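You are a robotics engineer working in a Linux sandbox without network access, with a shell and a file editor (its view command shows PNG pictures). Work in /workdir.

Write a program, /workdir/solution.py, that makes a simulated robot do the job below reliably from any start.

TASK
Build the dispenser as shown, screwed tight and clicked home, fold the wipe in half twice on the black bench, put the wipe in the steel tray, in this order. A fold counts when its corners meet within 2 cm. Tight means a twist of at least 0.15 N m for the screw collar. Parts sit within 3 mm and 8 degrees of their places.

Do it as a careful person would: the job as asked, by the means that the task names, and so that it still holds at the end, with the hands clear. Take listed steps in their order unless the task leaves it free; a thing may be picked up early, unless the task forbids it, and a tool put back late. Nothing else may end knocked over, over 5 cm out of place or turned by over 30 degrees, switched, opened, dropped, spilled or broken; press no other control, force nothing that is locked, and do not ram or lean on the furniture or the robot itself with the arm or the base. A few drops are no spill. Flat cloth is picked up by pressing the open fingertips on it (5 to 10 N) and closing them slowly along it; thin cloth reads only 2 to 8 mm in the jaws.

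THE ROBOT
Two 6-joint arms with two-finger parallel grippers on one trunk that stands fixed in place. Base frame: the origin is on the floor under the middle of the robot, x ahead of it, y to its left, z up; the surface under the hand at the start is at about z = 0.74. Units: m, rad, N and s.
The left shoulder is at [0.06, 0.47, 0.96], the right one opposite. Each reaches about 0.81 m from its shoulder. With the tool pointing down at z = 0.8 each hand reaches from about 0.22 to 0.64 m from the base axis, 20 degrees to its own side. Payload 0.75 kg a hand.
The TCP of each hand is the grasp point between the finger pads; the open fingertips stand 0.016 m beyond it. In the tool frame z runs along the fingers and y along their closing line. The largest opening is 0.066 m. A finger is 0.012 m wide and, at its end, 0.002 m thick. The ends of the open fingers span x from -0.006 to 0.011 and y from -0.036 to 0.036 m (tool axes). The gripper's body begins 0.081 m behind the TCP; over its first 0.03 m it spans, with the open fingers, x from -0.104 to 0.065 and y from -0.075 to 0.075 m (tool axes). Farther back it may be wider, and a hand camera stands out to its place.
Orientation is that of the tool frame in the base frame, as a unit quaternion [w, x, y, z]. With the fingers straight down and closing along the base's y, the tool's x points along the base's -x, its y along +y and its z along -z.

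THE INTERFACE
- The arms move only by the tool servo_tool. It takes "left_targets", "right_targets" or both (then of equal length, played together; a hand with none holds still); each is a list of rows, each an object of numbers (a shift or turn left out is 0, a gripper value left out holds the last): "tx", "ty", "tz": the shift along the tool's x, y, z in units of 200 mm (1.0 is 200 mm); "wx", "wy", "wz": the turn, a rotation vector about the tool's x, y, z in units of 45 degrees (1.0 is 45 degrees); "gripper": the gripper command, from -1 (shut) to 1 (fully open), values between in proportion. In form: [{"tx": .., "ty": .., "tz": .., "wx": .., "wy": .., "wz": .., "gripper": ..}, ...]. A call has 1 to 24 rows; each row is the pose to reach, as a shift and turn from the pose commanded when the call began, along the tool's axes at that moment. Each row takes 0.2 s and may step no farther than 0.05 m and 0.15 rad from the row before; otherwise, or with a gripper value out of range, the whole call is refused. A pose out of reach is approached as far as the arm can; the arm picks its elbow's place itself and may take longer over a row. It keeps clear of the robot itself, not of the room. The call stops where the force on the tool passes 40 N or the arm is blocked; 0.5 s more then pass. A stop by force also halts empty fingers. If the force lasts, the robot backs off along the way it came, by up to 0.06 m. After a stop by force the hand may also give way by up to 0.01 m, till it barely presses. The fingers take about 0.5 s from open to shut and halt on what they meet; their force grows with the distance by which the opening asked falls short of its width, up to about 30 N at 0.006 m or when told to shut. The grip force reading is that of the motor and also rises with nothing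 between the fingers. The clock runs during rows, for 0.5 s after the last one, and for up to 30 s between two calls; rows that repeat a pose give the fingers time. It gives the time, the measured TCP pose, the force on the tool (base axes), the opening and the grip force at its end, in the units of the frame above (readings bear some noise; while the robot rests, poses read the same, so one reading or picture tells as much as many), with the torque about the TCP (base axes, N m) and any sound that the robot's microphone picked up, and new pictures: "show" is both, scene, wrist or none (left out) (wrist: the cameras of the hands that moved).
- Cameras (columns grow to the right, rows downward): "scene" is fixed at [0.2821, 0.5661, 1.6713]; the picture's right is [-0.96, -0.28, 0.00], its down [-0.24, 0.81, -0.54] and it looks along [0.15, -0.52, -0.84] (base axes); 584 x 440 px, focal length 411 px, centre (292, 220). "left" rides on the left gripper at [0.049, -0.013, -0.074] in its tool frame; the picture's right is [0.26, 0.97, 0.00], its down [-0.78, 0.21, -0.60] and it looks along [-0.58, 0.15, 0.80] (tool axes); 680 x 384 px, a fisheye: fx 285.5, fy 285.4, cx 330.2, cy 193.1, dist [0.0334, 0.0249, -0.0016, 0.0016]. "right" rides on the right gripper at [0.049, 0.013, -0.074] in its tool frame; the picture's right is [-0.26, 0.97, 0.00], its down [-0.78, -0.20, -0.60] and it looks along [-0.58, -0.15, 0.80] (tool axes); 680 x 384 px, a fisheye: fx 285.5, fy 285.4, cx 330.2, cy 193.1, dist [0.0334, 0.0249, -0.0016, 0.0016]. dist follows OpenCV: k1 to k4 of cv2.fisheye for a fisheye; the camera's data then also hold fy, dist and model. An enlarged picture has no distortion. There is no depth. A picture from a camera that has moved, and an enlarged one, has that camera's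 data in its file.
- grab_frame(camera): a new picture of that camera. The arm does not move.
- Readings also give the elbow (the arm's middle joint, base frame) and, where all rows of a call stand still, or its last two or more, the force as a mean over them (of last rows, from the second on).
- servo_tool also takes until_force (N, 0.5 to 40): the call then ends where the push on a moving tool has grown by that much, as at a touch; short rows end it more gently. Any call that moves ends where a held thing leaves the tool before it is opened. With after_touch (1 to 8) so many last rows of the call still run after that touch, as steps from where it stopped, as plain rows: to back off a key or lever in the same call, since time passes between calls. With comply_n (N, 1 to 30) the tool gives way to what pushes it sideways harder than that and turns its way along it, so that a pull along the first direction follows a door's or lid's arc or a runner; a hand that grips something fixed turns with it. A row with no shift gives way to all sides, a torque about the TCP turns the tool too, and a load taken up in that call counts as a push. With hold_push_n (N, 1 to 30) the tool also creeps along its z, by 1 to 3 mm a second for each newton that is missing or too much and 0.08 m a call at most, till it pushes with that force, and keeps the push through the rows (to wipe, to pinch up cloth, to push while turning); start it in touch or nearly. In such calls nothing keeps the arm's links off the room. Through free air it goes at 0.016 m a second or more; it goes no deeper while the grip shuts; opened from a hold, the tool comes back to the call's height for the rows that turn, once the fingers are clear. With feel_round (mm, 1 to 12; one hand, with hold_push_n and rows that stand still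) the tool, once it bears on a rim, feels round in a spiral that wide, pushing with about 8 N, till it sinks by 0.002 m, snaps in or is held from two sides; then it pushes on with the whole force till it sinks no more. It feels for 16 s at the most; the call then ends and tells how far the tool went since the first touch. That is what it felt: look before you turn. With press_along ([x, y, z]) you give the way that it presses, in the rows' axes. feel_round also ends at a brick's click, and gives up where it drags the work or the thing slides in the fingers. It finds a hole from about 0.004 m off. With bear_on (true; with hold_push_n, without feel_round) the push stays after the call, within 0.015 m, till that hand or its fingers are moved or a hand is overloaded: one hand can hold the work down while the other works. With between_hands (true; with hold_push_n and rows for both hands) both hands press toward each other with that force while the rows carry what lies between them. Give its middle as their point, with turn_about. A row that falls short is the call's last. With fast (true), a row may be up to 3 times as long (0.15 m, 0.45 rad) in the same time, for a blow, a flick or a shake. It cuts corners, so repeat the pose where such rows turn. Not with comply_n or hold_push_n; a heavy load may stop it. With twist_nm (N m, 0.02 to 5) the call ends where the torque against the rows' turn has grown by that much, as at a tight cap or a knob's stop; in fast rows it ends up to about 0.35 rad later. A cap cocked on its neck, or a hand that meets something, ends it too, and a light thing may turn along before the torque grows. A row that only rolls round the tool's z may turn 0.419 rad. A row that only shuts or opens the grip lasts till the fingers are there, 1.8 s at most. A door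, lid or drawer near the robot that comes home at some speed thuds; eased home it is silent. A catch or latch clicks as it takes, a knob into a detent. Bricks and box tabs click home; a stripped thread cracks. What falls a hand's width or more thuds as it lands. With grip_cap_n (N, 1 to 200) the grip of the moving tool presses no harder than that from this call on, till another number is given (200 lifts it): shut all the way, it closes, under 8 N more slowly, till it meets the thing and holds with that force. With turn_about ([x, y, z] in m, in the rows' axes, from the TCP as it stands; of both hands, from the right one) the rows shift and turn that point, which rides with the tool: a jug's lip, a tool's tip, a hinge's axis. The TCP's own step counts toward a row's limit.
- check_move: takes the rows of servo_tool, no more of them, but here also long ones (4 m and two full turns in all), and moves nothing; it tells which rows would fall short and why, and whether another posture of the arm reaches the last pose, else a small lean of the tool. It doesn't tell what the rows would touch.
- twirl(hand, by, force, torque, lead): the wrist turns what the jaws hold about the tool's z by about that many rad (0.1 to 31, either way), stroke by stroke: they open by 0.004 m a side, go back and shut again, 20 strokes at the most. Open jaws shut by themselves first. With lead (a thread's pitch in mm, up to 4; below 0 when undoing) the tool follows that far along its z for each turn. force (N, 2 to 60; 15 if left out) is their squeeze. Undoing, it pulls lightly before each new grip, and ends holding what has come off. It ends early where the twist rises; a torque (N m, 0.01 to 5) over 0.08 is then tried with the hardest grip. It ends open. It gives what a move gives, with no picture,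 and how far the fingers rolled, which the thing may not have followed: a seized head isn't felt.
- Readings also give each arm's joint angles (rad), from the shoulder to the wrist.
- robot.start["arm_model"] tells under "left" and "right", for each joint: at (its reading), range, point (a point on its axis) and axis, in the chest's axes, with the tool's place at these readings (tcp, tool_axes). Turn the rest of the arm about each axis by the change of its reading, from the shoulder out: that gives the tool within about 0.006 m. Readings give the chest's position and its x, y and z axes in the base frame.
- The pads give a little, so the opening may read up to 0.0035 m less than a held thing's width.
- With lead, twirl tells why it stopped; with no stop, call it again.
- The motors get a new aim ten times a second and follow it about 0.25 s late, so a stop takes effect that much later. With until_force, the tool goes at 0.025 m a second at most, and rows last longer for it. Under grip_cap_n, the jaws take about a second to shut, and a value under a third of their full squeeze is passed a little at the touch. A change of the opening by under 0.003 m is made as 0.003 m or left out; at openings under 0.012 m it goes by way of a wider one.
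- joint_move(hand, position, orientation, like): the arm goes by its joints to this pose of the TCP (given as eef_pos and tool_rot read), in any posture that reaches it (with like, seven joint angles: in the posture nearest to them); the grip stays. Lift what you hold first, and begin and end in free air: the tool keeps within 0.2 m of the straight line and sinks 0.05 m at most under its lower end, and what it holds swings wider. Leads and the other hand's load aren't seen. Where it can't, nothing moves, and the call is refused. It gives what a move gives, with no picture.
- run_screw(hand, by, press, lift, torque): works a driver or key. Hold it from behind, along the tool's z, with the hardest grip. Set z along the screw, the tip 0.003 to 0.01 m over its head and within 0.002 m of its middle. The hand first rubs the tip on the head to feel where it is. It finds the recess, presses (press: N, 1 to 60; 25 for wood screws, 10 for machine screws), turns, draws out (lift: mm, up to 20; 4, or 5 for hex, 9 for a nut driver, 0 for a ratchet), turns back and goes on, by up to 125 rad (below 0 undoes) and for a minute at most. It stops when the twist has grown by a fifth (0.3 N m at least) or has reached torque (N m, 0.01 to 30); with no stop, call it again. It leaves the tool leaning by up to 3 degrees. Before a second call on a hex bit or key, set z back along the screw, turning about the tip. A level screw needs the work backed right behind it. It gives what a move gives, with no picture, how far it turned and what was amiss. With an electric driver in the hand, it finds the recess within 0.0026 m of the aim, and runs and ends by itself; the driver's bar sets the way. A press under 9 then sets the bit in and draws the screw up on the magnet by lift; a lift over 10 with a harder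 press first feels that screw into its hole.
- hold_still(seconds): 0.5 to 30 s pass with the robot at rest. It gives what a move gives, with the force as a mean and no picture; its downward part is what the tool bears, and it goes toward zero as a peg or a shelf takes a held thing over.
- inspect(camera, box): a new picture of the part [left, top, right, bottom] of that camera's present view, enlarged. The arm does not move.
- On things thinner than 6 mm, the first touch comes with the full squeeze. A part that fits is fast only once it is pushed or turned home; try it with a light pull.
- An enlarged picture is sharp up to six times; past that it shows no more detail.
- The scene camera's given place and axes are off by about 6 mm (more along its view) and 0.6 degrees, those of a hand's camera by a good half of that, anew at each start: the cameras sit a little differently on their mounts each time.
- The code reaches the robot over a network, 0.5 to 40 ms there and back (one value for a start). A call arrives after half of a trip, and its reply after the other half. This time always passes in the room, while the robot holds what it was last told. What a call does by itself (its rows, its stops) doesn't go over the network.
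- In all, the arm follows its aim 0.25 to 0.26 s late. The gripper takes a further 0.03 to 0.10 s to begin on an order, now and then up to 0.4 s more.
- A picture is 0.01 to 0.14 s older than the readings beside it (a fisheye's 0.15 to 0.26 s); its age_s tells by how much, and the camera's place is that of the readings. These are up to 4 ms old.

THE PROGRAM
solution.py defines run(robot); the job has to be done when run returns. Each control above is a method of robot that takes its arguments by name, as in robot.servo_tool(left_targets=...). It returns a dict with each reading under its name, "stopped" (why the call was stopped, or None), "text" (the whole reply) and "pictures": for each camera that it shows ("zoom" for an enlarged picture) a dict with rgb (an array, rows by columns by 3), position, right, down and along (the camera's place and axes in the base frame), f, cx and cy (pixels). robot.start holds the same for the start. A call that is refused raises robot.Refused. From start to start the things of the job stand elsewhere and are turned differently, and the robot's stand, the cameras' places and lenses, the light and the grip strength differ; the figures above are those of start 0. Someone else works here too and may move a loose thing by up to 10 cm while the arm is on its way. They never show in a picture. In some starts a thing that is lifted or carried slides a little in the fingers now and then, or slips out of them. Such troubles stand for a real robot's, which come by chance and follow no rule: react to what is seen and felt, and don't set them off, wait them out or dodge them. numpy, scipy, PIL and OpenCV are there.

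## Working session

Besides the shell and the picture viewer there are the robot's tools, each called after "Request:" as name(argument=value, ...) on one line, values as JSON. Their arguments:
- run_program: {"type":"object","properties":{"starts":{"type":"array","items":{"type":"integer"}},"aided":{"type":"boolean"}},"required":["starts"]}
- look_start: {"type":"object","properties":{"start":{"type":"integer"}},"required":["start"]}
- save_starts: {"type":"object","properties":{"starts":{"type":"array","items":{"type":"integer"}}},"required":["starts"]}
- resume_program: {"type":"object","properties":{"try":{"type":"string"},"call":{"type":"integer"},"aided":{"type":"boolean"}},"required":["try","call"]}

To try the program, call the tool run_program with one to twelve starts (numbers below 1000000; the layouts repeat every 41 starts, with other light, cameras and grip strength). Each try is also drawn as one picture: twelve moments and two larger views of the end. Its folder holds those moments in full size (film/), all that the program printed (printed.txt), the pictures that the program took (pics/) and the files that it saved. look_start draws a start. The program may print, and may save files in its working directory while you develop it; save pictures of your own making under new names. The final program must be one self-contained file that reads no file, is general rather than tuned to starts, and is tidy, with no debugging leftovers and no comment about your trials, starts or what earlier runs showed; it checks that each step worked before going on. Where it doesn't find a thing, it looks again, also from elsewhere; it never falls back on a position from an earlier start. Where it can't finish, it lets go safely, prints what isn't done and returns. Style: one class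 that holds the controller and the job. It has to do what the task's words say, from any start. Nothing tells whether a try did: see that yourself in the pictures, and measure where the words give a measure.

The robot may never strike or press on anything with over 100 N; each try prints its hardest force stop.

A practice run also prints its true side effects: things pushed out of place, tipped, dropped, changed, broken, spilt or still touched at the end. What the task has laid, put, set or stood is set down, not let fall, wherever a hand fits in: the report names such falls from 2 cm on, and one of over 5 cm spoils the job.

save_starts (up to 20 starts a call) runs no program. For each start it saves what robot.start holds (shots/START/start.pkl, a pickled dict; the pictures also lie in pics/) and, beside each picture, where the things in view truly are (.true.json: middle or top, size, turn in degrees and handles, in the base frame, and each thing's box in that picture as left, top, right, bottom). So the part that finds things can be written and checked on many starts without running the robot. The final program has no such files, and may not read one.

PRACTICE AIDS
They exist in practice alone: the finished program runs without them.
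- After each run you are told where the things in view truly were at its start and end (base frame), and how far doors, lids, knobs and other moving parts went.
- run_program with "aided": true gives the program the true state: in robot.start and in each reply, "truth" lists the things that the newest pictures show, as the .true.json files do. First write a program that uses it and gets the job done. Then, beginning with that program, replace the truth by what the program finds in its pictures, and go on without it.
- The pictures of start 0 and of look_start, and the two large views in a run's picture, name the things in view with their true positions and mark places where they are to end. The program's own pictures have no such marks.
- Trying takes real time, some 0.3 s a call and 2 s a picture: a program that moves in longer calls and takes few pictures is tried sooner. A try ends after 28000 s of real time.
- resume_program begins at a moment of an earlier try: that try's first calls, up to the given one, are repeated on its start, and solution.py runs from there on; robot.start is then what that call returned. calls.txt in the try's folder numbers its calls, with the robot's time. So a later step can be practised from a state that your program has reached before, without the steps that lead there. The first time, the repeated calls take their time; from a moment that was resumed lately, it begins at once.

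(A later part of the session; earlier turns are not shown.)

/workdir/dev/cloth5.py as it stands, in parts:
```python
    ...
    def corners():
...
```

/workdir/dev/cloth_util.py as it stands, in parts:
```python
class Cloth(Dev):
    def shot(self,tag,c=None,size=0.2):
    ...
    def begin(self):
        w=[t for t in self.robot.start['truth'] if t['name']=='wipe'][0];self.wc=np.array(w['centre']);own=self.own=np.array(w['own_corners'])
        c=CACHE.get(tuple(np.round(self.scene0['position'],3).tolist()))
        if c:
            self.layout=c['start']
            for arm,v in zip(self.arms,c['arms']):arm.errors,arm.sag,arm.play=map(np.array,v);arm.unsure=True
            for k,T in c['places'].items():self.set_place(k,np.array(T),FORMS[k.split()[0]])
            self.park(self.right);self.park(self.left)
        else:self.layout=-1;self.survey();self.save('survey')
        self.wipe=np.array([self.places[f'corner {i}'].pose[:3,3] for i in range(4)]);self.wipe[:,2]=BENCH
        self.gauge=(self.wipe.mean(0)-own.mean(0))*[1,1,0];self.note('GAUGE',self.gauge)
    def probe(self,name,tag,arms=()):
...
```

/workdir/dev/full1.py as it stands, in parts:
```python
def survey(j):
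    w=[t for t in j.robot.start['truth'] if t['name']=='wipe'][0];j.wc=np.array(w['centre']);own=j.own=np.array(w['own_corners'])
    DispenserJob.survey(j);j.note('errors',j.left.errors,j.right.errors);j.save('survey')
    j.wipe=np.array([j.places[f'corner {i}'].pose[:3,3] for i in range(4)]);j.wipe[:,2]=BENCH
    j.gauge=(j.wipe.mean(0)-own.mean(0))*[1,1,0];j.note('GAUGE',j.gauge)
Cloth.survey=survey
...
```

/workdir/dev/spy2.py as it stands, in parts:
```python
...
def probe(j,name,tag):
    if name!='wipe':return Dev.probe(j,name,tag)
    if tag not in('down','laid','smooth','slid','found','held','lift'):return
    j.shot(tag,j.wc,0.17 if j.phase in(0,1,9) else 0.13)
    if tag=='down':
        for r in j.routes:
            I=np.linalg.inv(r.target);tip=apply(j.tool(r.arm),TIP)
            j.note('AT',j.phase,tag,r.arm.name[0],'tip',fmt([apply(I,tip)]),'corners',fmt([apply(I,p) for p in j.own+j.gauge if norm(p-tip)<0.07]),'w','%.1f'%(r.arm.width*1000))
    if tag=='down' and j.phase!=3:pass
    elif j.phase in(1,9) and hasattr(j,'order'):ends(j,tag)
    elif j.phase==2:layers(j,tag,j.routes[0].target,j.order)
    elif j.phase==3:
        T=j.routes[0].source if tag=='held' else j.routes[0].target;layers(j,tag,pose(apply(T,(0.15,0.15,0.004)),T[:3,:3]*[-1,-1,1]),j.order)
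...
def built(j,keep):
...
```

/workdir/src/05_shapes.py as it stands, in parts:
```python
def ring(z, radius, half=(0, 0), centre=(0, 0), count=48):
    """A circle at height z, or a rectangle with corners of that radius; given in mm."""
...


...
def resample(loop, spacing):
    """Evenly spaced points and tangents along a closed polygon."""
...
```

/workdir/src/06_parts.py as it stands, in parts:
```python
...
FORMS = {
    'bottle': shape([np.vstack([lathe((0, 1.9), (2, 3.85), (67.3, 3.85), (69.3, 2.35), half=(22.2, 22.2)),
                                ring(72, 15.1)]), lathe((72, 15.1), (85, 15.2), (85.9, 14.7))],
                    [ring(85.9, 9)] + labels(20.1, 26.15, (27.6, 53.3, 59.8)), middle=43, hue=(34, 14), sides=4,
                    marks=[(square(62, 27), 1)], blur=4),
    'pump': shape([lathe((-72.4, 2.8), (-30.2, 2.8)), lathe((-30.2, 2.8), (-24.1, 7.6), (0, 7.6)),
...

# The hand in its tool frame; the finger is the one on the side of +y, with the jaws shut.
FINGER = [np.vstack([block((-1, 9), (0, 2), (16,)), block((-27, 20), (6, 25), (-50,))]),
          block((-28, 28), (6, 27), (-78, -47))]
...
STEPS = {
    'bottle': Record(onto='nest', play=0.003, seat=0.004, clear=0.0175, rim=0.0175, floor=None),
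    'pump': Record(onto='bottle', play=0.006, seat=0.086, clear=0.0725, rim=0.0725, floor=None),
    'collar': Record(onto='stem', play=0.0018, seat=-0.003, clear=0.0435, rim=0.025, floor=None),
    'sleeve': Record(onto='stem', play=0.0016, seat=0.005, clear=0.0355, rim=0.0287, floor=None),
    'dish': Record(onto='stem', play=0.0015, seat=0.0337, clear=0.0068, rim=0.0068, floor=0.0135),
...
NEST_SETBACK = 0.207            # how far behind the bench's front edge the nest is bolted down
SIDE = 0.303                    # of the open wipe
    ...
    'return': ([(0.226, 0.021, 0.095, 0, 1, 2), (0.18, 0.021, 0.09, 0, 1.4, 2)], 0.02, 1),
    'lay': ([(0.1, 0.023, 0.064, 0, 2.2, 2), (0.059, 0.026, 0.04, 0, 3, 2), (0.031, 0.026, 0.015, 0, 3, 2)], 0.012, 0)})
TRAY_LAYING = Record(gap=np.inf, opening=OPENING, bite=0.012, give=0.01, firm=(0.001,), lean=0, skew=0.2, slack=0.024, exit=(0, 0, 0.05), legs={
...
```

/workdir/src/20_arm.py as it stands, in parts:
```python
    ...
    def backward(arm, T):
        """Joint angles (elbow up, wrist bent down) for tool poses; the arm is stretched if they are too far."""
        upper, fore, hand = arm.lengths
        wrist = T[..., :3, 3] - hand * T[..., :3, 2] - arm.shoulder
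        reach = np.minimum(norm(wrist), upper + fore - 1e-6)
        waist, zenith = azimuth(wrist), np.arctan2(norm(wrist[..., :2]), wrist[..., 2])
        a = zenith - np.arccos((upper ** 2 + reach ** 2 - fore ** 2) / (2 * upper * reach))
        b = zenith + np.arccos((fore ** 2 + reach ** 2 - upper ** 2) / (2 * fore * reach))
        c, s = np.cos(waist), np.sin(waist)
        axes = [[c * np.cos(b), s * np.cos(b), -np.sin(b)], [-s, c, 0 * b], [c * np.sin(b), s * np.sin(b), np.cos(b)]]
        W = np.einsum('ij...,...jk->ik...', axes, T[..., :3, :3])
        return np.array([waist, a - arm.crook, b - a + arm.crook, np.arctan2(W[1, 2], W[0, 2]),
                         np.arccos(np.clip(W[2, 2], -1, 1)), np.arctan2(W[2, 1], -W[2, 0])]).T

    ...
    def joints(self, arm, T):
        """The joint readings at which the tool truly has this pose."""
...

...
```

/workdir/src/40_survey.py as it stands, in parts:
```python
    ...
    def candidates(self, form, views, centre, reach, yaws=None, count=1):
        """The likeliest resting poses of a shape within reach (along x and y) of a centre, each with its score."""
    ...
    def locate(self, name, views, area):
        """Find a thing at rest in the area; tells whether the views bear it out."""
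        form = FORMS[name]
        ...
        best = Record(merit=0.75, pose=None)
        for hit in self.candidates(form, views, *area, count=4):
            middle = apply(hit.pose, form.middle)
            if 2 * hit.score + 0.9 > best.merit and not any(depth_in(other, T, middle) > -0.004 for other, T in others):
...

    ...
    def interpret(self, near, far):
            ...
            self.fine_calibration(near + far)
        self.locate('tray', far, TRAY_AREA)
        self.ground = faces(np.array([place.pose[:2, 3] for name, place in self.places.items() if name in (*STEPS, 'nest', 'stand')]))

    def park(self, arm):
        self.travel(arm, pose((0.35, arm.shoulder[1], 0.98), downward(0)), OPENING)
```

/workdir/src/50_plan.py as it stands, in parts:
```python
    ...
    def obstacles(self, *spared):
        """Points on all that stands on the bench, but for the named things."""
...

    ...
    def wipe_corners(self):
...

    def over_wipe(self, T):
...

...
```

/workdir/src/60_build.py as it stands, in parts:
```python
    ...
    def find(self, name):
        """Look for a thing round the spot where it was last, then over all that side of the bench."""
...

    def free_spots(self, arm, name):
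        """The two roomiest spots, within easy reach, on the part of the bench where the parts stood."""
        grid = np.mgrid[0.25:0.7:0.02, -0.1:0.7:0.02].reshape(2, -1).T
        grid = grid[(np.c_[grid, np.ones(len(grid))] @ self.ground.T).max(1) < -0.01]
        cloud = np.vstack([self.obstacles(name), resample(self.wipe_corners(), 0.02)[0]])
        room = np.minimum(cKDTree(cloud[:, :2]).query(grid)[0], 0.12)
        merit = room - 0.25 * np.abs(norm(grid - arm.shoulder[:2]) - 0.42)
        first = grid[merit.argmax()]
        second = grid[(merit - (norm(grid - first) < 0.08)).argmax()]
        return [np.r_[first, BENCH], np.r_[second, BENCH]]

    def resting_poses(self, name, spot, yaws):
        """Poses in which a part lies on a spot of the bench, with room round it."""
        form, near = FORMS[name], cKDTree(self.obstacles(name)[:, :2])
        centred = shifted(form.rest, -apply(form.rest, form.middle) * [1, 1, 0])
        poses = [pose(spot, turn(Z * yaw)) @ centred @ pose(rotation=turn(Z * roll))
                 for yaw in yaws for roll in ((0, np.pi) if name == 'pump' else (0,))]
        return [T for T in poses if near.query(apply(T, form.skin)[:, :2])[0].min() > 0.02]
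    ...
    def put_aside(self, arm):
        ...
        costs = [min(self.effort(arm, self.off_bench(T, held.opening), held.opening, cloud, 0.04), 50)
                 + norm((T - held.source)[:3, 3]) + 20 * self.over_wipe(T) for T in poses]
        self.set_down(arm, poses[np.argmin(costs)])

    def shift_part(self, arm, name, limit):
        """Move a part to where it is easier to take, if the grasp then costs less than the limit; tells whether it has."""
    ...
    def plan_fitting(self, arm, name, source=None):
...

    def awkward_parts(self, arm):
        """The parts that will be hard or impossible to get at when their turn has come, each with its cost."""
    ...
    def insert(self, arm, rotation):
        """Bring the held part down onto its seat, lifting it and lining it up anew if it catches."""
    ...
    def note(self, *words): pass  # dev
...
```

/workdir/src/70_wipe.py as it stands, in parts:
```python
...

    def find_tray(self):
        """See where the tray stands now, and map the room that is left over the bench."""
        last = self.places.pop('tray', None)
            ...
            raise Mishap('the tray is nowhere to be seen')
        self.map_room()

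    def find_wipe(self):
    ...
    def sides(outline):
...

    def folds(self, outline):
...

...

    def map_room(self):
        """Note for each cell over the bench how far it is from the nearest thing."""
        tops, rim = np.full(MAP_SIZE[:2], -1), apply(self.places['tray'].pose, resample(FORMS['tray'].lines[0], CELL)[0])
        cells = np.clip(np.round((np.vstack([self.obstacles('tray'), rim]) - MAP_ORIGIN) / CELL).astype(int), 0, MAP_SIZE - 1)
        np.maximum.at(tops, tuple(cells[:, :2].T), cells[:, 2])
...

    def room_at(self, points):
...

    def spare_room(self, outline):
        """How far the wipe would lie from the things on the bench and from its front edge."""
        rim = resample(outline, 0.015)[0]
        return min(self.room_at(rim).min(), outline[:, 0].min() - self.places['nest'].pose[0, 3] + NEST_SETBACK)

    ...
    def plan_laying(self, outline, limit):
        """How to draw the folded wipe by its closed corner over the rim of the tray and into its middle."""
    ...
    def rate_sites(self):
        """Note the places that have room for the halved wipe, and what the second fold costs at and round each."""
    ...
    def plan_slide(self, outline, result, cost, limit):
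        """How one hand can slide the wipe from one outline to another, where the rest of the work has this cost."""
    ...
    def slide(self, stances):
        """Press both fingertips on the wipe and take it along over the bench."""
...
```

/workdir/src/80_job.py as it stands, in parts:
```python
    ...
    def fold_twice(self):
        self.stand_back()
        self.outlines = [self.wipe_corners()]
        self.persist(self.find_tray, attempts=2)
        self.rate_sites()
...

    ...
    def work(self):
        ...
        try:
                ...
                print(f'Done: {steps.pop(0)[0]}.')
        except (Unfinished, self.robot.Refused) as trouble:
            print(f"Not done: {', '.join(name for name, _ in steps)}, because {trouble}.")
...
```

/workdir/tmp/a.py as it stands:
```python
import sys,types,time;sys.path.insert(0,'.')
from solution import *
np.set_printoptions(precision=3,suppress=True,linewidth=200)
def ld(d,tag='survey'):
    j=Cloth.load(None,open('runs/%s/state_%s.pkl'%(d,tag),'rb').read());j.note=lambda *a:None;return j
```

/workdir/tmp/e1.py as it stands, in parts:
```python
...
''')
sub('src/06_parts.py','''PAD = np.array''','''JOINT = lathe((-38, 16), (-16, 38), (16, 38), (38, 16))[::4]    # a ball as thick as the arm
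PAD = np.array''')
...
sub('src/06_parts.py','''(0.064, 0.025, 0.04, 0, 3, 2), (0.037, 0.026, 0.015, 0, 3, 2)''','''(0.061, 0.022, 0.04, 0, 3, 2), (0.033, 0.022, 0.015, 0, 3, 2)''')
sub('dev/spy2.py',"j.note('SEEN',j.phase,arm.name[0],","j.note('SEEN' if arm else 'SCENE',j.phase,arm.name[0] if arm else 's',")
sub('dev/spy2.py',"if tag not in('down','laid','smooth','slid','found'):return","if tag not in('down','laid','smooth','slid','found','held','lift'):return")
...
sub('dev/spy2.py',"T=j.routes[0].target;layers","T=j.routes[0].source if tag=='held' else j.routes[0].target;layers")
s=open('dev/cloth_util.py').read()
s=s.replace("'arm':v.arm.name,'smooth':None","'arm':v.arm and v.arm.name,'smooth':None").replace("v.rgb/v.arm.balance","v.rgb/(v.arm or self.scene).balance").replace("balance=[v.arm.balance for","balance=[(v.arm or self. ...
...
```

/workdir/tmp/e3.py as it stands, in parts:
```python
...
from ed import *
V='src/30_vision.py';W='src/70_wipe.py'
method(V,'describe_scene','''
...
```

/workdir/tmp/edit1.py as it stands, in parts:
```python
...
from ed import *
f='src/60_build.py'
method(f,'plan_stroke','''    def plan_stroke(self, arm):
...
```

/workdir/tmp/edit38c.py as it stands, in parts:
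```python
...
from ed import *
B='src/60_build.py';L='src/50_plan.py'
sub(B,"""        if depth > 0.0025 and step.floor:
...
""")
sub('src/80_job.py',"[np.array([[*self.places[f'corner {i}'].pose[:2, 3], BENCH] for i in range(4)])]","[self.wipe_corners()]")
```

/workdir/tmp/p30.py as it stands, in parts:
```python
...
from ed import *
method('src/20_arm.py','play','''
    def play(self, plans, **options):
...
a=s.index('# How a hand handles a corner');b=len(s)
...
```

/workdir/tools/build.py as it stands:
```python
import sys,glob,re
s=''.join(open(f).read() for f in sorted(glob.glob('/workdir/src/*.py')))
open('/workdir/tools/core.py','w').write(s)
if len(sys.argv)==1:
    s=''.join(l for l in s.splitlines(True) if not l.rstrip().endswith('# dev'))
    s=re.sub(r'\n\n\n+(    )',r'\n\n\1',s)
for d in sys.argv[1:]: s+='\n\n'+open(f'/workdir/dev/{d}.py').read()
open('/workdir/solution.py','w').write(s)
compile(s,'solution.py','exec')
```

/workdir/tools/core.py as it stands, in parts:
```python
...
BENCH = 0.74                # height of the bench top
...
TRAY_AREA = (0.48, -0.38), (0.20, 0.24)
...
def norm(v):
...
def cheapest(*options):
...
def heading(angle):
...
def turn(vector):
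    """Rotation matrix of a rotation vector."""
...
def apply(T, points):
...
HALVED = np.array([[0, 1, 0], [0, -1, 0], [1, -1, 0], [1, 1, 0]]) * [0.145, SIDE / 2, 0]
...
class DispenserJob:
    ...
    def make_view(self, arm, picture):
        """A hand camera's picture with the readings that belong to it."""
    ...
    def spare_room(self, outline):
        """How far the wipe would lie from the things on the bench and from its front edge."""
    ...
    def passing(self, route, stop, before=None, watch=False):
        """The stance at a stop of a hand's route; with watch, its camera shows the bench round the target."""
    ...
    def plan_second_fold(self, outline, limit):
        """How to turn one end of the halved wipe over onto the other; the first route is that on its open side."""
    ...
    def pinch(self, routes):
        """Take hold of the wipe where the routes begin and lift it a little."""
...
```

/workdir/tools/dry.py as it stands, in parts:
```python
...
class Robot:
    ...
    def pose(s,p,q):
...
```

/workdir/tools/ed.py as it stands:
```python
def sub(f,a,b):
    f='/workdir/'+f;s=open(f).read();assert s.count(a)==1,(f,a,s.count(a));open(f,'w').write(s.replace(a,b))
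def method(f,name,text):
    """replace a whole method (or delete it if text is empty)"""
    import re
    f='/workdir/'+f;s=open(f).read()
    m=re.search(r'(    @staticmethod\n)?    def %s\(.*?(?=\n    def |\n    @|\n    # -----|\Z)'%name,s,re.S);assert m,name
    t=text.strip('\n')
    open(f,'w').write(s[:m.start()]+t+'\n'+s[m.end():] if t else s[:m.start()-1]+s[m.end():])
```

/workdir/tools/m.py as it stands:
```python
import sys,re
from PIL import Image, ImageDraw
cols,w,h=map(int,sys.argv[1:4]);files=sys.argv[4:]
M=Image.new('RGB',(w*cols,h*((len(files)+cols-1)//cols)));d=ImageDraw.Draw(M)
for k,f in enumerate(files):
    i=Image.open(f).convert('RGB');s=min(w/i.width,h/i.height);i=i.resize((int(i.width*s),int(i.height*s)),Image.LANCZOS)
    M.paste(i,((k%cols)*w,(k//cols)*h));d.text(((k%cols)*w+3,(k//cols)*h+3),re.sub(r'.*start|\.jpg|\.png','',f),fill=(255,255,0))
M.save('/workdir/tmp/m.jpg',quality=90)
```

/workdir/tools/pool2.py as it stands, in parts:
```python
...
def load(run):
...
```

View /workdir/tmp/m.jpg

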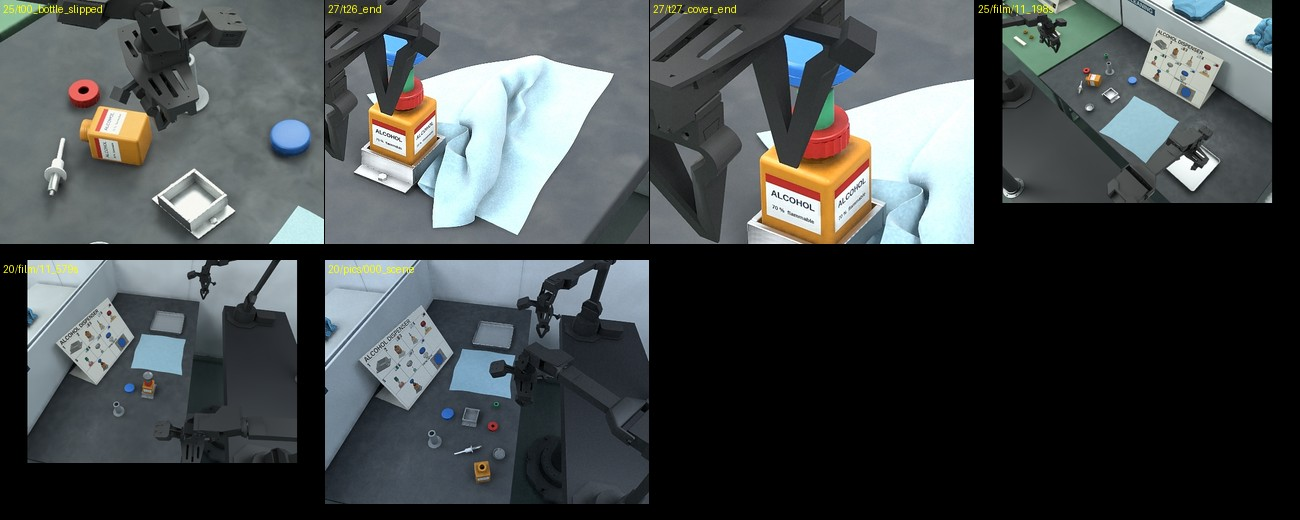

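```bash
cd /workdir && for f in src/*.py; do cp $f tmp/$(basename $f .py)_042.py; done; sed -n '/def ring/,/def lathe/p' src/05_shapes.py; grep -n "wipe_corners" src/*.py dev/{util,cloth_util,spy2,full1,cloth19}.py tools/dry.py | cut -c1-160; cat > tmp/e.py <<'EOF'
import sys;sys.path.insert(0,'tools')
from ed import *
W='src/70_wipe.py';P='src/06_parts.py';S='src/40_survey.py';B='src/60_build.py';L='src/50_plan.py'
sub('src/20_arm.py',"reach = np.minimum(norm(wrist), upper + fore - 1e-6)","reach = np.clip(norm(wrist), 0.05, upper + fore - 1e-6)")
sub(P,'''
# The hand in its tool frame;''','''# The parts that may come to lie on their side when they fall.
FALLEN = {name: Record(**{**vars(FORMS[name]), 'rest': pose(Z * height, turn(Y * np.pi / 2)), 'marks': marks, 'sides': 1})
          for name, height, marks in (
              ('bottle', 0.026, [(ring(44, 0, (36, 27), (35, 0), 4), 1), (ring(30, 0, (9, 15), (78, 0), 4), 1)]),
              ('sleeve', 0.011, [(ring(13, 0, (13, 12), (12.5, 0), 4), 1)]))}

# The hand in its tool frame;''')
sub(S,'''        for hit in self.candidates(form, views, *area, count=4):
''','''        ways = [form] + ([FALLEN[name]] if name in FALLEN and name in self.missing else [])
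        for hit in (hit for way in ways for hit in self.candidates(way, views, *area, count=4)):
''')
sub(S,'''        self.locate('tray', far, TRAY_AREA)
''','''        self.locate('tray', far, TRAY_AREA)
        self.outlines = [self.squared(np.array([[*self.places[f'corner {i}'].pose[:2, 3], BENCH] for i in range(4)]))]
''')
sub(S,'''    def park(self, arm):''','''    def squared(self, corners):
        """The open wipe's outline by those three of its corners that fit it best."""
        gap = corners[1] + corners[3] - corners[0] - corners[2]
        outlines = [corners + np.outer(one, gap) for one in np.diag([1, -1, 1, -1])]
        return min(outlines, key=lambda outline: norm(self.sides(outline) - SIDE) + np.ptp(norm(outline[:2] - outline[2:])))

    def park(self, arm):''')
method(L,'wipe_corners','')
method(L,'over_wipe','''
    def near_wipe(self, point, margin=0.02):
        return cv2.pointPolygonTest(self.outlines[0][:, :2].astype(np.float32), point[:2].tolist(), True) > -margin
''')
sub(L,"self.over_wipe(T)","self.near_wipe(T[:3, 3])")
sub(B,"self.over_wipe(T)","self.near_wipe(T[:3, 3])")
sub('src/80_job.py',"        self.outlines = [self.wipe_corners()]\n","")
method(B,'free_spots','''
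    def free_spots(self, arm, name):
        """The three roomiest spots, within easy reach, on or just beside the part of the bench where the parts stood."""
        grid = np.mgrid[0.25:0.7:0.02, -0.1:0.7:0.02].reshape(2, -1).T
        outside = np.maximum((np.c_[grid, np.ones(len(grid))] @ self.ground.T).max(1) + 0.01, 0)
        cloud = np.vstack([self.obstacles(name), resample(self.outlines[0], 0.02)[0]])
        room = np.minimum(np.minimum(cKDTree(cloud[:, :2]).query(grid)[0], grid[:, 0] - self.front_edge()), 0.12)
        merit = room - 0.25 * np.abs(norm(grid - arm.shoulder[:2]) - 0.42) - 0.2 * outside - (outside > 0.07)
        spots = []
        for _ in range(3):
            spots.append(np.r_[grid[merit.argmax()], BENCH])
            merit -= norm(grid - spots[-1][:2]) < 0.08
        return spots

    def front_edge(self):
        return self.places['nest'].pose[0, 3] - NEST_SETBACK
''')
sub(W,"outline[:, 0].min() - self.places['nest'].pose[0, 3] + NEST_SETBACK)","outline[:, 0].min() - self.front_edge())")
method(B,'lay_out','''
    def uncover(self, name):
        """If the wipe touches a part, slide it away, so that the fingers don't catch it."""
        outline, skin = self.outlines[0], apply(self.places[name].pose, FORMS[name].skin)
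        if any(self.near_wipe(point, 0.003) for point in skin):
            self.find_tray(name)
            results = [outline + 0.06 * heading(way) for way in np.arange(12) * np.pi / 6]
            plan = cheapest(*[self.plan_slide(outline, result, 60 - 200 * norm(result.mean(0) - skin.mean(0)), 100)
                              for result in results])
            self.note('UNCOVER', name, plan.cost, getattr(plan, 'result', None))  # dev
            if plan.cost < np.inf:
                self.slide(plan.routes)
                self.outlines = [plan.result]
            self.park(self.right)

    def lay_out(self):
        """Make sure of all the parts, and fetch forward those that the dispenser would stand in the way of."""
        for name in ('nest', *STEPS):
            if name not in self.places:
                self.find(name)
        for name in STEPS:
            self.uncover(name)
        for _ in STEPS:
            if not any(self.shift_part(self.left, name, cost - 2) for name, cost in self.awkward_parts(self.left).items()):
                break
''')
sub(W,'''    def find_tray(self):
        """See where the tray stands now, and map the room that is left over the bench."""''','''    def find_tray(self, *spared):
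        """See where the tray stands now, and map the room that all but the named things leave over the bench."""''')
sub(W,"        self.map_room()\n","        self.map_room(self.obstacles('tray', *spared))\n")
sub(W,'''    def map_room(self):
        """Note for each cell over the bench how far it is from the nearest thing."""''','''    def map_room(self, cloud):
        """Note for each cell over the bench how far it is from these points and from the rim of the tray."""''')
sub(W,"np.vstack([self.obstacles('tray'), rim])","np.vstack([cloud, rim])")
sub('dev/cloth_util.py',"self.wipe[:,2]=BENCH\n","self.wipe[:,2]=BENCH;self.outlines=[self.wipe]\n")
sub('dev/full1.py',"    j.wipe=np.array([j.places[f'corner {i}'].pose[:3,3] for i in range(4)]);j.wipe[:,2]=BENCH\n","    j.wipe=j.outlines[0]\n")
sub('dev/spy2.py',"    j.shot(tag,j.wc,0.17 if","    j.shot(tag,j.wc,0.17  if")
EOF
python tmp/e.py; python tools/build.py util cloth_util spy2 full1; cat > tmp/b.py <<'EOF'
from a import *
import glob,json
from PIL import Image
def ld2(d,tag='survey'):
    j=ld(d,tag);j.outlines=[j.squared(np.array([[*j.places[f'corner {i}'].pose[:2, 3], BENCH] for i in range(4)]))];return j
def views(j,d,lo,hi):
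    out=[]
    for f in sorted(glob.glob('runs/%s/pics/*_left.png'%d)):
        if lo<=int(f.split('/')[-1][:3])<=hi:
            p=json.load(open(f[:-3]+'json'));p['rgb']=np.array(Image.open(f).convert('RGB'));out.append(j.make_view(j.left,p))
    return out
if __name__=='__main__':
    j=ld2('042_start25');j.note=print;V=views(j,'042_start25',62,73);print(len(V));j.places.pop('bottle');j.missing['bottle']=np.array([.48,.25,.8])
    t=time.time();j.locate('bottle',V,(j.missing['bottle'],0.14));T=j.places['bottle'].pose;print(apply(T,FORMS['bottle'].middle),T[:3,2],time.time()-t)
    p=j.plan_fitting(j.left,'bottle');print(p and (p.cost,p.pitch,j.joints(j.left,p.start),j.joints(j.left,p.end)))
    j=ld2('042_start20');arm=j.left;print(j.free_spots(arm,'cover'))
    j.pick=lambda a,n,p:print('pick',n,p.cost,p.pitch,p.end[:3,3]);j.set_down=lambda *a:None
    t=time.time();print(j.shift_part(arm,'cover',np.inf),time.time()-t)
    j=ld2('042_start27');print(j.outlines[0]);j.note=print
    j.find_tray=lambda *s:j.map_room(j.obstacles('tray',*s));j.slide=lambda r:print([(s.arm.name,s.point,s.cost) for s in r]);j.park=lambda a:None
    for n in STEPS:j.uncover(n)
    for d in sorted(glob.glob('runs/03[79]_*/state_survey.pkl')+glob.glob('runs/042_*/state_survey.pkl')):
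        j=ld2(d.split('/')[1]);m=max((max(cv2.pointPolygonTest(j.outlines[0][:, :2].astype(np.float32), p[:2].tolist(), True) for p in apply(j.places[n].pose,FORMS[n].skin)),n) for n in STEPS if n in j.places)
        print(d.split('/')[1][9:],'%.0f %s'%(m[0]*1000,m[1]),end='; ')
EOF
cat runs/042_start25/pics/005_left.json | cut -c1-400; python tmp/b.py
```

```text
def ring(z, radius, half=(0, 0), centre=(0, 0), count=48):
    """A circle at height z, or a rectangle with corners of that radius; given in mm."""
    angles = (np.arange(count) + 0.5) * 2 * np.pi / count
    spokes = np.c_[np.cos(angles), np.sin(angles)]
    return np.c_[spokes * radius + np.sign(spokes) * half + centre, np.full(count, z)] / 1000


def lathe(*profile, half=(0, 0)):
src/50_plan.py:69:    def wipe_corners(self):
src/50_plan.py:73:        return cv2.pointPolygonTest(self.wipe_corners()[:, :2].astype(np.float32), T[:2, 3].tolist(), True) > -0.02
src/60_build.py:172:        cloud = np.vstack([self.obstacles(name), resample(self.wipe_corners(), 0.02)[0]])
src/80_job.py:6:        self.outlines = [self.wipe_corners()]
{"position": [0.3284, 0.2254, 1.06], "right": [-0.2531, 0.9657, 0.0585], "down": [0.8778, 0.2037, 0.4334], "along": [0.4067, 0.161, -0.8993], "f": 285.5, "cx": 330.2, "cy": 193.1, "fy": 285.4, "dist": [0.0334, 0.0249, -0.0016, 0.0016], "model": "fisheye", "age_s": 0.206}
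0Traceback (most recent call last):
  File "/workdir/tmp/b.py", line 14, in <module>
    t=time.time();j.locate('bottle',V,(j.missing['bottle'],0.14));T=j.places['bottle'].pose;print(apply(T,FORMS['bottle'].middle),T[:3,2],time.time()-t)
                  ~~~~~~~~^^^^^^^^^^^^^^^^^^^^^^^^^^^^^^^^^^^^^^^
  File "/workdir/solution.py", line 968, in locate
    for hit in (hit for way in ways for hit in self.candidates(way, views, *area, count=4)):
               ^^^^^^^^^^^^^^^^^^^^^^^^^^^^^^^^^^^^^^^^^^^^^^^^^^^^^^^^^^^^^^^^^^^^^^^^^^^^
  File "/workdir/solution.py", line 968, in <genexpr>
    for hit in (hit for way in ways for hit in self.candidates(way, views, *area, count=4)):
                                               ~~~~~~~~~~~~~~~^^^^^^^^^^^^^^^^^^^^^^^^^^^^
  File "/workdir/solution.py", line 856, in candidates
    fields = {height: self.slopes(views, form, origin, cell, counts, BENCH + height)
                      ~~~~~~~~~~~^^^^^^^^^^^^^^^^^^^^^^^^^^^^^^^^^^^^^^^^^^^^^^^^^^^
  File "/workdir/solution.py", line 847, in slopes
    return (total / weights).astype(np.float32)
           ^^^^^^^^^^^^^^^^^^^^^^^^
AttributeError: 'float' object has no attribute 'astype'
```

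```bash
cd /workdir && ls runs/042_start25/pics/*left.png | xargs -n1 basename | tr '\n' ' '; sed -i "s/62,73)/62,90)[:3]/" tmp/b.py; python tmp/b.py
```

```text
000_left.png 005_left.png 009_left.png 012_left.png 016_left.png 019_left.png 023_left.png 026_left.png 030_left.png 033_left.png 078_left.png 082_left.png 085_left.png 096_left.png 099_left.png 103_left.png 110_left.png 113_left.png 117_left.png 124_left.png 127_left.png 130_left.png 3
locate bottle 1.7338940986079874 [0.481 0.262 0.766]
[0.458 0.297 0.766] [-0.552  0.834 -0.   ] 1.2579014301300049
(np.float64(2.4627469838124885), np.float64(-0.8726646259971648), array([-0.109,  0.47 ,  2.277, -1.725,  0.519, -0.629]), array([-0.394,  0.624,  1.725, -1.218,  0.841,  2.075]))
[array([0.41, 0.22, 0.74]), array([0.57, 0.4 , 0.74]), array([0.47, 0.32, 0.74])]
pick cover 3.2640138265223286 -0.6981317007977318 [0.406 0.217 0.758]
True 1.9273886680603027
[[ 0.39  -0.207  0.74 ]
 [ 0.692 -0.18   0.74 ]
 [ 0.658  0.119  0.74 ]
 [ 0.357  0.092  0.74 ]]
UNCOVER cover 8.759621618191929 [[ 0.33  -0.207  0.74 ]
 [ 0.632 -0.18   0.74 ]
 [ 0.598  0.119  0.74 ]
 [ 0.297  0.092  0.74 ]]
[('right', array([ 0.446, -0.044,  0.74 ]), np.float64(0.3259480504801193)), ('right', array([ 0.416, -0.044,  0.74 ]), np.float64(0.24618153838743095)), ('right', array([ 0.386, -0.044,  0.74 ]), np.float64(0.2162287104458429))]
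41 -65 bottle; 42 1 pump; 44 -30 cover; 46 -30 pump; 49 -28 collar; 50 -28 collar; 52 -5 dish; 53 -44 bottle; 55 -37 pump; 57 -16 cover; 58 -59 pump; 60 -49 sleeve; 83 2 pump; 84 -57 dish; 86 -27 dish; 88 -35 sleeve; 90 -28 collar; 91 -28 collar; 93 -6 dish; 94 -44 bottle; 95 -40 dish; 96 -37 pump; 97 -58 dish; 99 -59 pump; 20 -49 sleeve; 21 -36 pump; 22 -75 bottle; 23 -119 sleeve; 24 -11 cover; 25 -86 cover; 26 -108 pump; 27 6 cover; 28 -41 dish; 29 -24 dish; 30 -88 cover; 95 -41 dish; 
```

```bash
cd /workdir && cat > tmp/e.py <<'EOF'
import sys;sys.path.insert(0,'tools')
from ed import *
W='src/70_wipe.py';P='src/06_parts.py'
sub(P,"(0.059, 0.026, 0.04, 0, 3, 2), (0.031, 0.026, 0.015","(0.059, 0.025, 0.04, 0, 3, 2), (0.031, 0.025, 0.015")
sub('src/80_job.py',"except (Unfinished, self.robot.Refused) as trouble","except (Unfinished, ValueError, self.robot.Refused) as trouble")
EOF
python tmp/e.py; python tools/build.py util cloth_util spy2 full1; cat > tmp/c.py <<'EOF'
from b import *
s=sys.argv[1];j=ld2('042_start'+s);built(j,False)
if s=='27':j.outlines=[j.outlines[0]-X*0.06]
j.map_room(j.obstacles('tray'));t=time.time();j.rate_sites();o=j.outlines[0]
print(s,'sites',len(j.sites),[round(x.cost) for x in j.sites[:8] if x.cost<1e9],time.time()-t)
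for k in range(5):
    f=j.folds(o)
    if f==2:print(s,'lay',j.plan_laying(o,600).cost);break
    for limit in(100,400):
        p=(j.plan_first_fold,j.plan_second_fold)[f](o,limit);p=cheapest(p,(j.plan_open_slide,j.plan_halved_slide)[f](o,min(limit,p.cost)))
        if p.cost<np.inf:break
    print(s,p.cost,time.time()-t)
    if p.cost==np.inf:break
    print(s,p.work.__name__,[(r.arm.name,round(r.cost,1)) for r in p.routes],p.result[:,:2].round(3).tolist());o=p.result
EOF
export OMP_NUM_THREADS=1 OPENBLAS_NUM_THREADS=1; (timeout 170 python tmp/c.py 23 & timeout 170 python tmp/c.py 20; wait); for s in 21 22 24 26 28 29 30 95; do echo "== $s $(grep -c 'stances hang' runs/042_start$s/log.txt) hangs; $(grep PLAN runs/042_start$s/log.txt | awk '{print $2,$4,$5,$6}' | tr '\n' ';')"; grep -E "!!|MISHAP" runs/042_start$s/log.txt | grep -v "snap$\|torque grew" | cut -c1-120; done
```

```text
23 sites 543 [] 7.560275554656982
23 inf 8.053184270858765
20 sites 607 [32, 33, 33, 33, 33, 34, 34, 35] 12.103984117507935
20 71.2208748427969 80.61855101585388
20 fold_once [('left', np.float64(5.2)), ('right', np.float64(0.7))] [[0.536, 0.071], [0.384, -0.191], [0.51, -0.264], [0.661, -0.001]]
20 63.39350118369788 80.88430714607239
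20 slide [('right', np.float64(0.6)), ('right', np.float64(0.7)), ('right', np.float64(1.0))] [[0.651, 0.076], [0.389, -0.076], [0.461, -0.201], [0.724, -0.05]]
20 28.67244302302883 81.06349873542786
20 fold_again [('left', np.float64(8.7)), ('right', np.float64(9.4))] [[0.534, 0.008], [0.607, -0.117], [0.476, -0.193], [0.403, -0.068]]
20 lay 2.6837611889905824
== 21 1 hangs; 593s 1 31.2 l2.5;682s 9 44.8 l0.5;722s 2 24.4 l7.9;881s 3 2.1 r0.8;
== 22 3 hangs; 575s 1 67.4 l4.0;733s 9 60.4 r0.2;767s 9 50.4 r0.5;799s 9 48.7 r0.4;829s 9 48.9 r0.6;874s 2 28.0 l9.9;1046s 3 2.2 r0.5;
536 914s   !! servo_tool stopped in row 9 (right hand): the force on the tool passed its limit at 40 N (the readings are
537 916s   !! servo_tool stopped in row 2 (right hand): the held thing left the tool; the commanded pose is now the meas
538 918s   !! servo_tool stopped in row 2 (right hand): the held thing left the tool; the commanded pose is now the meas
== 24 1 hangs; 574s 1 32.3 l2.1;672s 2 24.4 l8.0;834s 3 1.7 r0.6;
413 698s   !! servo_tool stopped in row 6 (right hand): the held thing left the tool; the commanded pose is now the meas
414 700s   !! servo_tool stopped in row 5 (right hand): the held thing left the tool; the commanded pose is now the meas
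== 26 1 hangs; 647s 1 32.1 l4.0;752s 2 26.6 l7.7;938s 3 1.9 r0.6;
== 28 2 hangs; 730s 1 30.9 l1.3;843s 2 23.6 l7.2;1018s 3 1.8 r0.6;
== 29 2 hangs; 857s 1 46.3 l5.8;1011s 2 29.3 l11.7;1191s 3 2.6 r0.6;
659 1049s   !! servo_tool stopped in row 9 (right hand): the held thing left the tool; the commanded pose is now the mea
== 30 1 hangs; 607s 1 28.6 l3.6;702s 2 23.5 l7.1;863s 3 1.5 r0.6;
== 95 1 hangs; 673s 1 71.4 l2.6;792s 9 66.6 r0.6;825s 9 57.4 r0.6;855s 9 56.3 r0.7;884s 9 55.0 r0.8;914s 2 131.1 l110.8;1084s 3 2.3 r0.6;
69 142s MISHAP the bottle has been moved
336 535s MISHAP the dish has not snapped home
```

```bash
cd /workdir && cat > tmp/d.py <<'EOF'
from b import *
j=ld2('042_start23');built(j,False);j.map_room(j.obstacles('tray'));t=time.time()
print({k:p.pose[:2,3] for k,p in j.places.items()})
G=np.mgrid[0.2:0.62:0.02, -0.3:0.2:0.02, -np.pi:np.pi:np.pi / 12].reshape(3, -1).T[int(sys.argv[1])::2]
res=[]
for x,y,yaw in G:
    o=apply(pose((x, y, BENCH), turn(Z * yaw)), HALVED);r=j.spare_room(o)
    if r>0.008:
        p=j.plan_second_fold(o,300)
        if p.cost<np.inf:res.append((p.cost,x,y,yaw,r,p))
res.sort(key=lambda a:a[0]);print(len(res),time.time()-t)
for c,x,y,yaw,r,p in res[:9]:
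    print('%.0f (%.2f %.2f %.0f) room %.3f'%(c,x,y,np.degrees(yaw),r),[(q.arm.name[0],q.source[:2,3].round(2).tolist(),q.target[:2,3].round(2).tolist(),round(q.pinch.cost),[round(j.passing(q,s[-1]).cost) for s,_,_ in q.style.legs.values()]) for q in p.routes],'lay %.0f'%j.plan_laying(p.result+Y*.025,600).cost)
EOF
export OMP_NUM_THREADS=1 OPENBLAS_NUM_THREADS=1; (timeout 200 python tmp/d.py 0 > tmp/d0.txt & timeout 200 python tmp/d.py 1 > tmp/d1.txt; wait); cat tmp/d0.txt; tail -n +2 tmp/d1.txt
```

```text
{'corner 0': array([ 0.281, -0.353]), 'corner 1': array([ 0.584, -0.342]), 'corner 2': array([ 0.567, -0.039]), 'corner 3': array([ 0.265, -0.051]), 'leaflet': array([ 0.708, -0.035]), 'stand': array([0.533, 0.238]), 'nest': array([0.413, 0.093]), 'tray': array([ 0.408, -0.486]), 'bottle': array([0.413, 0.093]), 'stem': array([0.413, 0.093]), 'collar': array([0.413, 0.093]), 'sleeve': array([0.413, 0.093]), 'dish': array([0.413, 0.093]), 'cover': array([0.413, 0.093])}
1 10.28952431678772
48 (0.46 0.16 -90) room 0.015 [('l', [0.31, 0.16], [0.48, 0.16], 2, [0, 0, 8]), ('r', [0.31, 0.02], [0.48, 0.02], 2, [0, 0, 7])] lay 6
2 8.133457899093628
51 (0.48 0.14 -105) room 0.010 [('l', [0.33, 0.18], [0.5, 0.14], 1, [0, 0, 10]), ('r', [0.3, 0.04], [0.46, -0.0], 1, [0, 0, 7])] lay 6
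53 (0.48 0.16 -105) room 0.010 [('l', [0.33, 0.2], [0.5, 0.16], 2, [0, 0, 9]), ('r', [0.3, 0.06], [0.46, 0.02], 1, [0, 0, 7])] lay 6
```

```bash
cd /workdir && cat > tmp/e.py <<'EOF'
import sys;sys.path.insert(0,'tools')
from ed import *
W='src/70_wipe.py'
sub(W,'''        rim = resample(outline, 0.015)[0]
        return min(self.room_at(rim).min(),''','''        points = np.vstack([resample(outline, 0.015)[0], resample((outline + outline.mean(0)) / 2, 0.03)[0]])
        return min(self.room_at(points).min(),''')
EOF
python tmp/e.py; python tools/build.py util cloth_util spy2 full1; sed -i 's/plan_second_fold(o,300)/plan_second_fold(o,900)/' tmp/d.py; export OMP_NUM_THREADS=1 OPENBLAS_NUM_THREADS=1; (timeout 200 python tmp/d.py 0 > tmp/d0.txt & timeout 200 python tmp/d.py 1 > tmp/d1.txt; wait); tail -n +2 tmp/d0.txt; tail -n +2 tmp/d1.txt; grep -E "PLAN|stance" runs/042_start22/log.txt | tail -14 | cut -c1-220;  python tools/m.py 2 584 440 runs/042_start23/film/$(ls runs/042_start23/film | tail -1) runs/042_start23/pics/000_scene.png
```

```text
120 37.237191677093506
376 (0.42 -0.24 150) room 0.010 [('r', [0.5, -0.11], [0.41, -0.25], 305, [0, 0, 7]), ('l', [0.37, -0.04], [0.29, -0.18], 1, [1, 1, 11])] lay 13
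404 (0.44 -0.18 90) room 0.010 [('r', [0.29, -0.18], [0.46, -0.18], 339, [2, 4, 7]), ('l', [0.29, -0.04], [0.46, -0.04], 1, [0, 0, 12])] lay 9
454 (0.40 0.00 -60) room 0.010 [('l', [0.27, -0.08], [0.41, 0.01], 422, [0, 1, 14]), ('r', [0.34, -0.2], [0.49, -0.12], 1, [0, 0, 6])] lay 3
467 (0.48 -0.12 120) room 0.010 [('r', [0.35, -0.2], [0.49, -0.11], 1, [0, 0, 6]), ('l', [0.28, -0.07], [0.42, 0.01], 412, [0, 1, 14])] lay 6
471 (0.46 -0.10 -120) room 0.015 [('l', [0.33, -0.02], [0.47, -0.11], 2, [0, 2, 13]), ('r', [0.26, -0.15], [0.4, -0.23], 420, [1, 2, 8])] lay 4
471 (0.46 -0.12 -120) room 0.010 [('l', [0.33, -0.04], [0.47, -0.13], 1, [0, 2, 14]), ('r', [0.26, -0.17], [0.4, -0.25], 420, [1, 2, 8])] lay 3
482 (0.54 -0.12 150) room 0.015 [('r', [0.46, -0.25], [0.55, -0.11], 1, [0, 1, 15]), ('l', [0.34, -0.18], [0.42, -0.03], 435, [1, 1, 8])] lay 3
485 (0.44 -0.12 -120) room 0.029 [('l', [0.31, -0.04], [0.45, -0.13], 1, [0, 1, 13]), ('r', [0.24, -0.17], [0.38, -0.25], 435, [1, 2, 8])] lay 4
486 (0.44 -0.14 -120) room 0.022 [('l', [0.31, -0.06], [0.45, -0.15], 1, [0, 1, 13]), ('r', [0.24, -0.19], [0.38, -0.27], 435, [1, 3, 9])] lay 3
96 28.263049364089966
427 (0.30 -0.18 -15) room 0.010 [('l', [0.34, -0.03], [0.3, -0.2], 2, [0, 1, 16]), ('r', [0.48, -0.07], [0.44, -0.23], 371, [0, 0, 8])] lay 6
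437 (0.44 -0.22 165) room 0.010 [('r', [0.48, -0.07], [0.44, -0.24], 371, [0, 0, 8]), ('l', [0.34, -0.04], [0.3, -0.2], 2, [0, 1, 16])] lay 10
448 (0.40 0.00 -75) room 0.025 [('l', [0.25, -0.04], [0.42, 0.0], 404, [1, 1, 15]), ('r', [0.29, -0.18], [0.45, -0.14], 2, [0, 0, 12])] lay 3
476 (0.26 -0.18 -15) room 0.010 [('l', [0.3, -0.03], [0.26, -0.2], 2, [0, 1, 197]), ('r', [0.44, -0.07], [0.4, -0.23], 239, [0, 0, 7])] lay 6
477 (0.40 -0.02 -75) room 0.021 [('l', [0.25, -0.06], [0.42, -0.02], 435, [1, 1, 14]), ('r', [0.29, -0.2], [0.45, -0.16], 2, [0, 0, 12])] lay 3
480 (0.44 -0.14 -105) room 0.010 [('l', [0.29, -0.1], [0.46, -0.14], 1, [0, 1, 11]), ('r', [0.26, -0.24], [0.42, -0.28], 435, [2, 4, 9])] lay 3
480 (0.50 -0.20 135) room 0.010 [('r', [0.39, -0.31], [0.51, -0.19], 1, [0, 0, 8]), ('l', [0.29, -0.2], [0.41, -0.09], 435, [2, 1, 8])] lay 4
482 (0.44 -0.12 -105) room 0.015 [('l', [0.29, -0.08], [0.46, -0.12], 2, [1, 2, 11]), ('r', [0.26, -0.22], [0.42, -0.26], 435, [2, 4, 8])] lay 3
482 (0.40 -0.04 -75) room 0.020 [('l', [0.25, -0.08], [0.42, -0.04], 442, [0, 1, 13]), ('r', [0.29, -0.22], [0.45, -0.18], 2, [0, 0, 12])] lay 3
424 733s PLAN 9 60.4 r0.2 r0.4 r0.6 r0.7 ((647 -35 0) (354 -113 0) (392 -253 0) (684 -175 0))
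446 767s PLAN 9 50.4 r0.5 r0.4 ((647 -35 0) (354 -113 0) (392 -253 0) (684 -175 0))
467 799s PLAN 9 48.7 r0.4 r0.4 ((647 -35 0) (354 -113 0) (392 -253 0) (684 -175 0))
486 829s PLAN 9 48.9 r0.6 r0.7 ((647 -15 0) (354 -93 0) (392 -233 0) (684 -155 0))
515 874s PLAN 2 28.0 l9.9 r7.1 ((523 -63 0) (555 -204 0) (407 -237 0) (375 -96 0))
520 889s stance left [ 0.377 -0.117  0.74 ] yaw -212.3387 lean 0.6000 cost 1.6302 seen [ 0.4 -0.4  0. ]
529 904s stance right [ 0.401 -0.227  0.74 ] yaw 57.6613 lean 0.7000 cost 1.0962 seen [-0.6  1.3  0. ]
542 927s stances haul ((0 bend 4 4 yaw -198 42 52)) ((0 bend 4 2 yaw 42 34 54))
543 931s stances return ((0 bend 11 5 yaw -196 28 55) (1 bend 18 2 yaw -184 46 67)) ((0 bend 4 2 yaw 42 34 54) (0 bend 1 4 yaw 35 78 64))
546 935s stances lay ((3 bend 34 24 yaw -136 23 102) (6 bend 29 72 yaw -77 -21 112) (8 bend 18 84 yaw -63 -24 98)) ((2 bend 30 18 yaw -3 57 90) (5 bend 47 64 yaw -46 42 86) (6 bend 57 72 yaw -44 31 68))
613 1046s PLAN 3 2.2 r0.5 
616 1052s stance right [ 0.418 -0.24   0.74 ] yaw -117.4219 lean 0.0500 cost 0.4339 seen [-1.8 -2.6  0. ]
623 1064s stances lift ((0 bend 7 4 yaw -125 15 -3))
625 1068s stances lay ((0 bend 2 2 yaw -125 0 0) (0 bend 2 2 yaw -125 0 0) (0 bend 2 2 yaw -125 0 0))
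```

View /workdir/tmp/m.jpg

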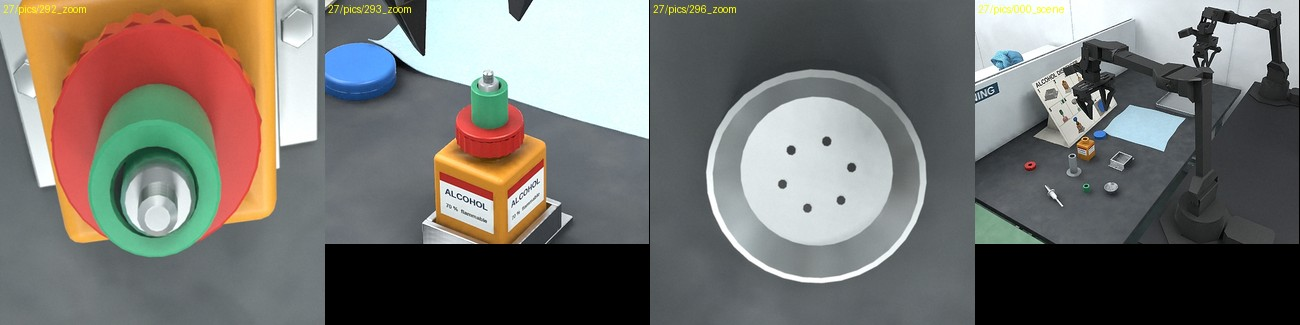

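```bash
cd /workdir && sed -i 's/plan_second_fold(o,900)/plan_second_fold(o,250)/; s/^res=\[\]/res=[];SECOND_FOLD.skew=0.4/; s/0.2:0.62:0.02, -0.3:0.2:0.02, -np.pi:np.pi:np.pi \/ 12/0.26:0.6:0.01, -0.28:0.06:0.02, -np.pi:np.pi:np.pi \/ 24/; s/round(q.pinch.cost),/round(q.pinch.cost),"sk%.1f"%(q.pinch.yaw-q.yaw),/' tmp/d.py; export OMP_NUM_THREADS=1 OPENBLAS_NUM_THREADS=1; (timeout 250 python tmp/d.py 0 > tmp/d0.txt & timeout 250 python tmp/d.py 1 > tmp/d1.txt; wait); tail -n +2 tmp/d0.txt; tail -n +2 tmp/d1.txt
```

```text
3 60.04472541809082
222 (0.27 -0.18 -15) room 0.010 [('l', [0.31, -0.03], [0.27, -0.2], 2, 'sk0.0', [0, 1, 175]), ('r', [0.45, -0.07], [0.41, -0.23], 7, 'sk-0.1', [0, 0, 7])] lay 6
234 (0.41 -0.22 165) room 0.010 [('r', [0.45, -0.07], [0.41, -0.24], 7, 'sk-0.1', [0, 0, 7]), ('l', [0.31, -0.04], [0.27, -0.2], 2, 'sk0.0', [0, 1, 175])] lay 11
244 (0.26 -0.18 -15) room 0.010 [('l', [0.3, -0.03], [0.26, -0.2], 2, 'sk0.0', [0, 1, 197]), ('r', [0.44, -0.07], [0.4, -0.23], 7, 'sk-0.1', [0, 0, 7])] lay 6
1 59.530277490615845
247 (0.41 -0.22 157) room 0.012 [('r', [0.47, -0.08], [0.4, -0.24], 47, 'sk-0.3', [0, 0, 7]), ('l', [0.33, -0.02], [0.27, -0.18], 2, 'sk0.0', [1, 1, 141])] lay 12
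```

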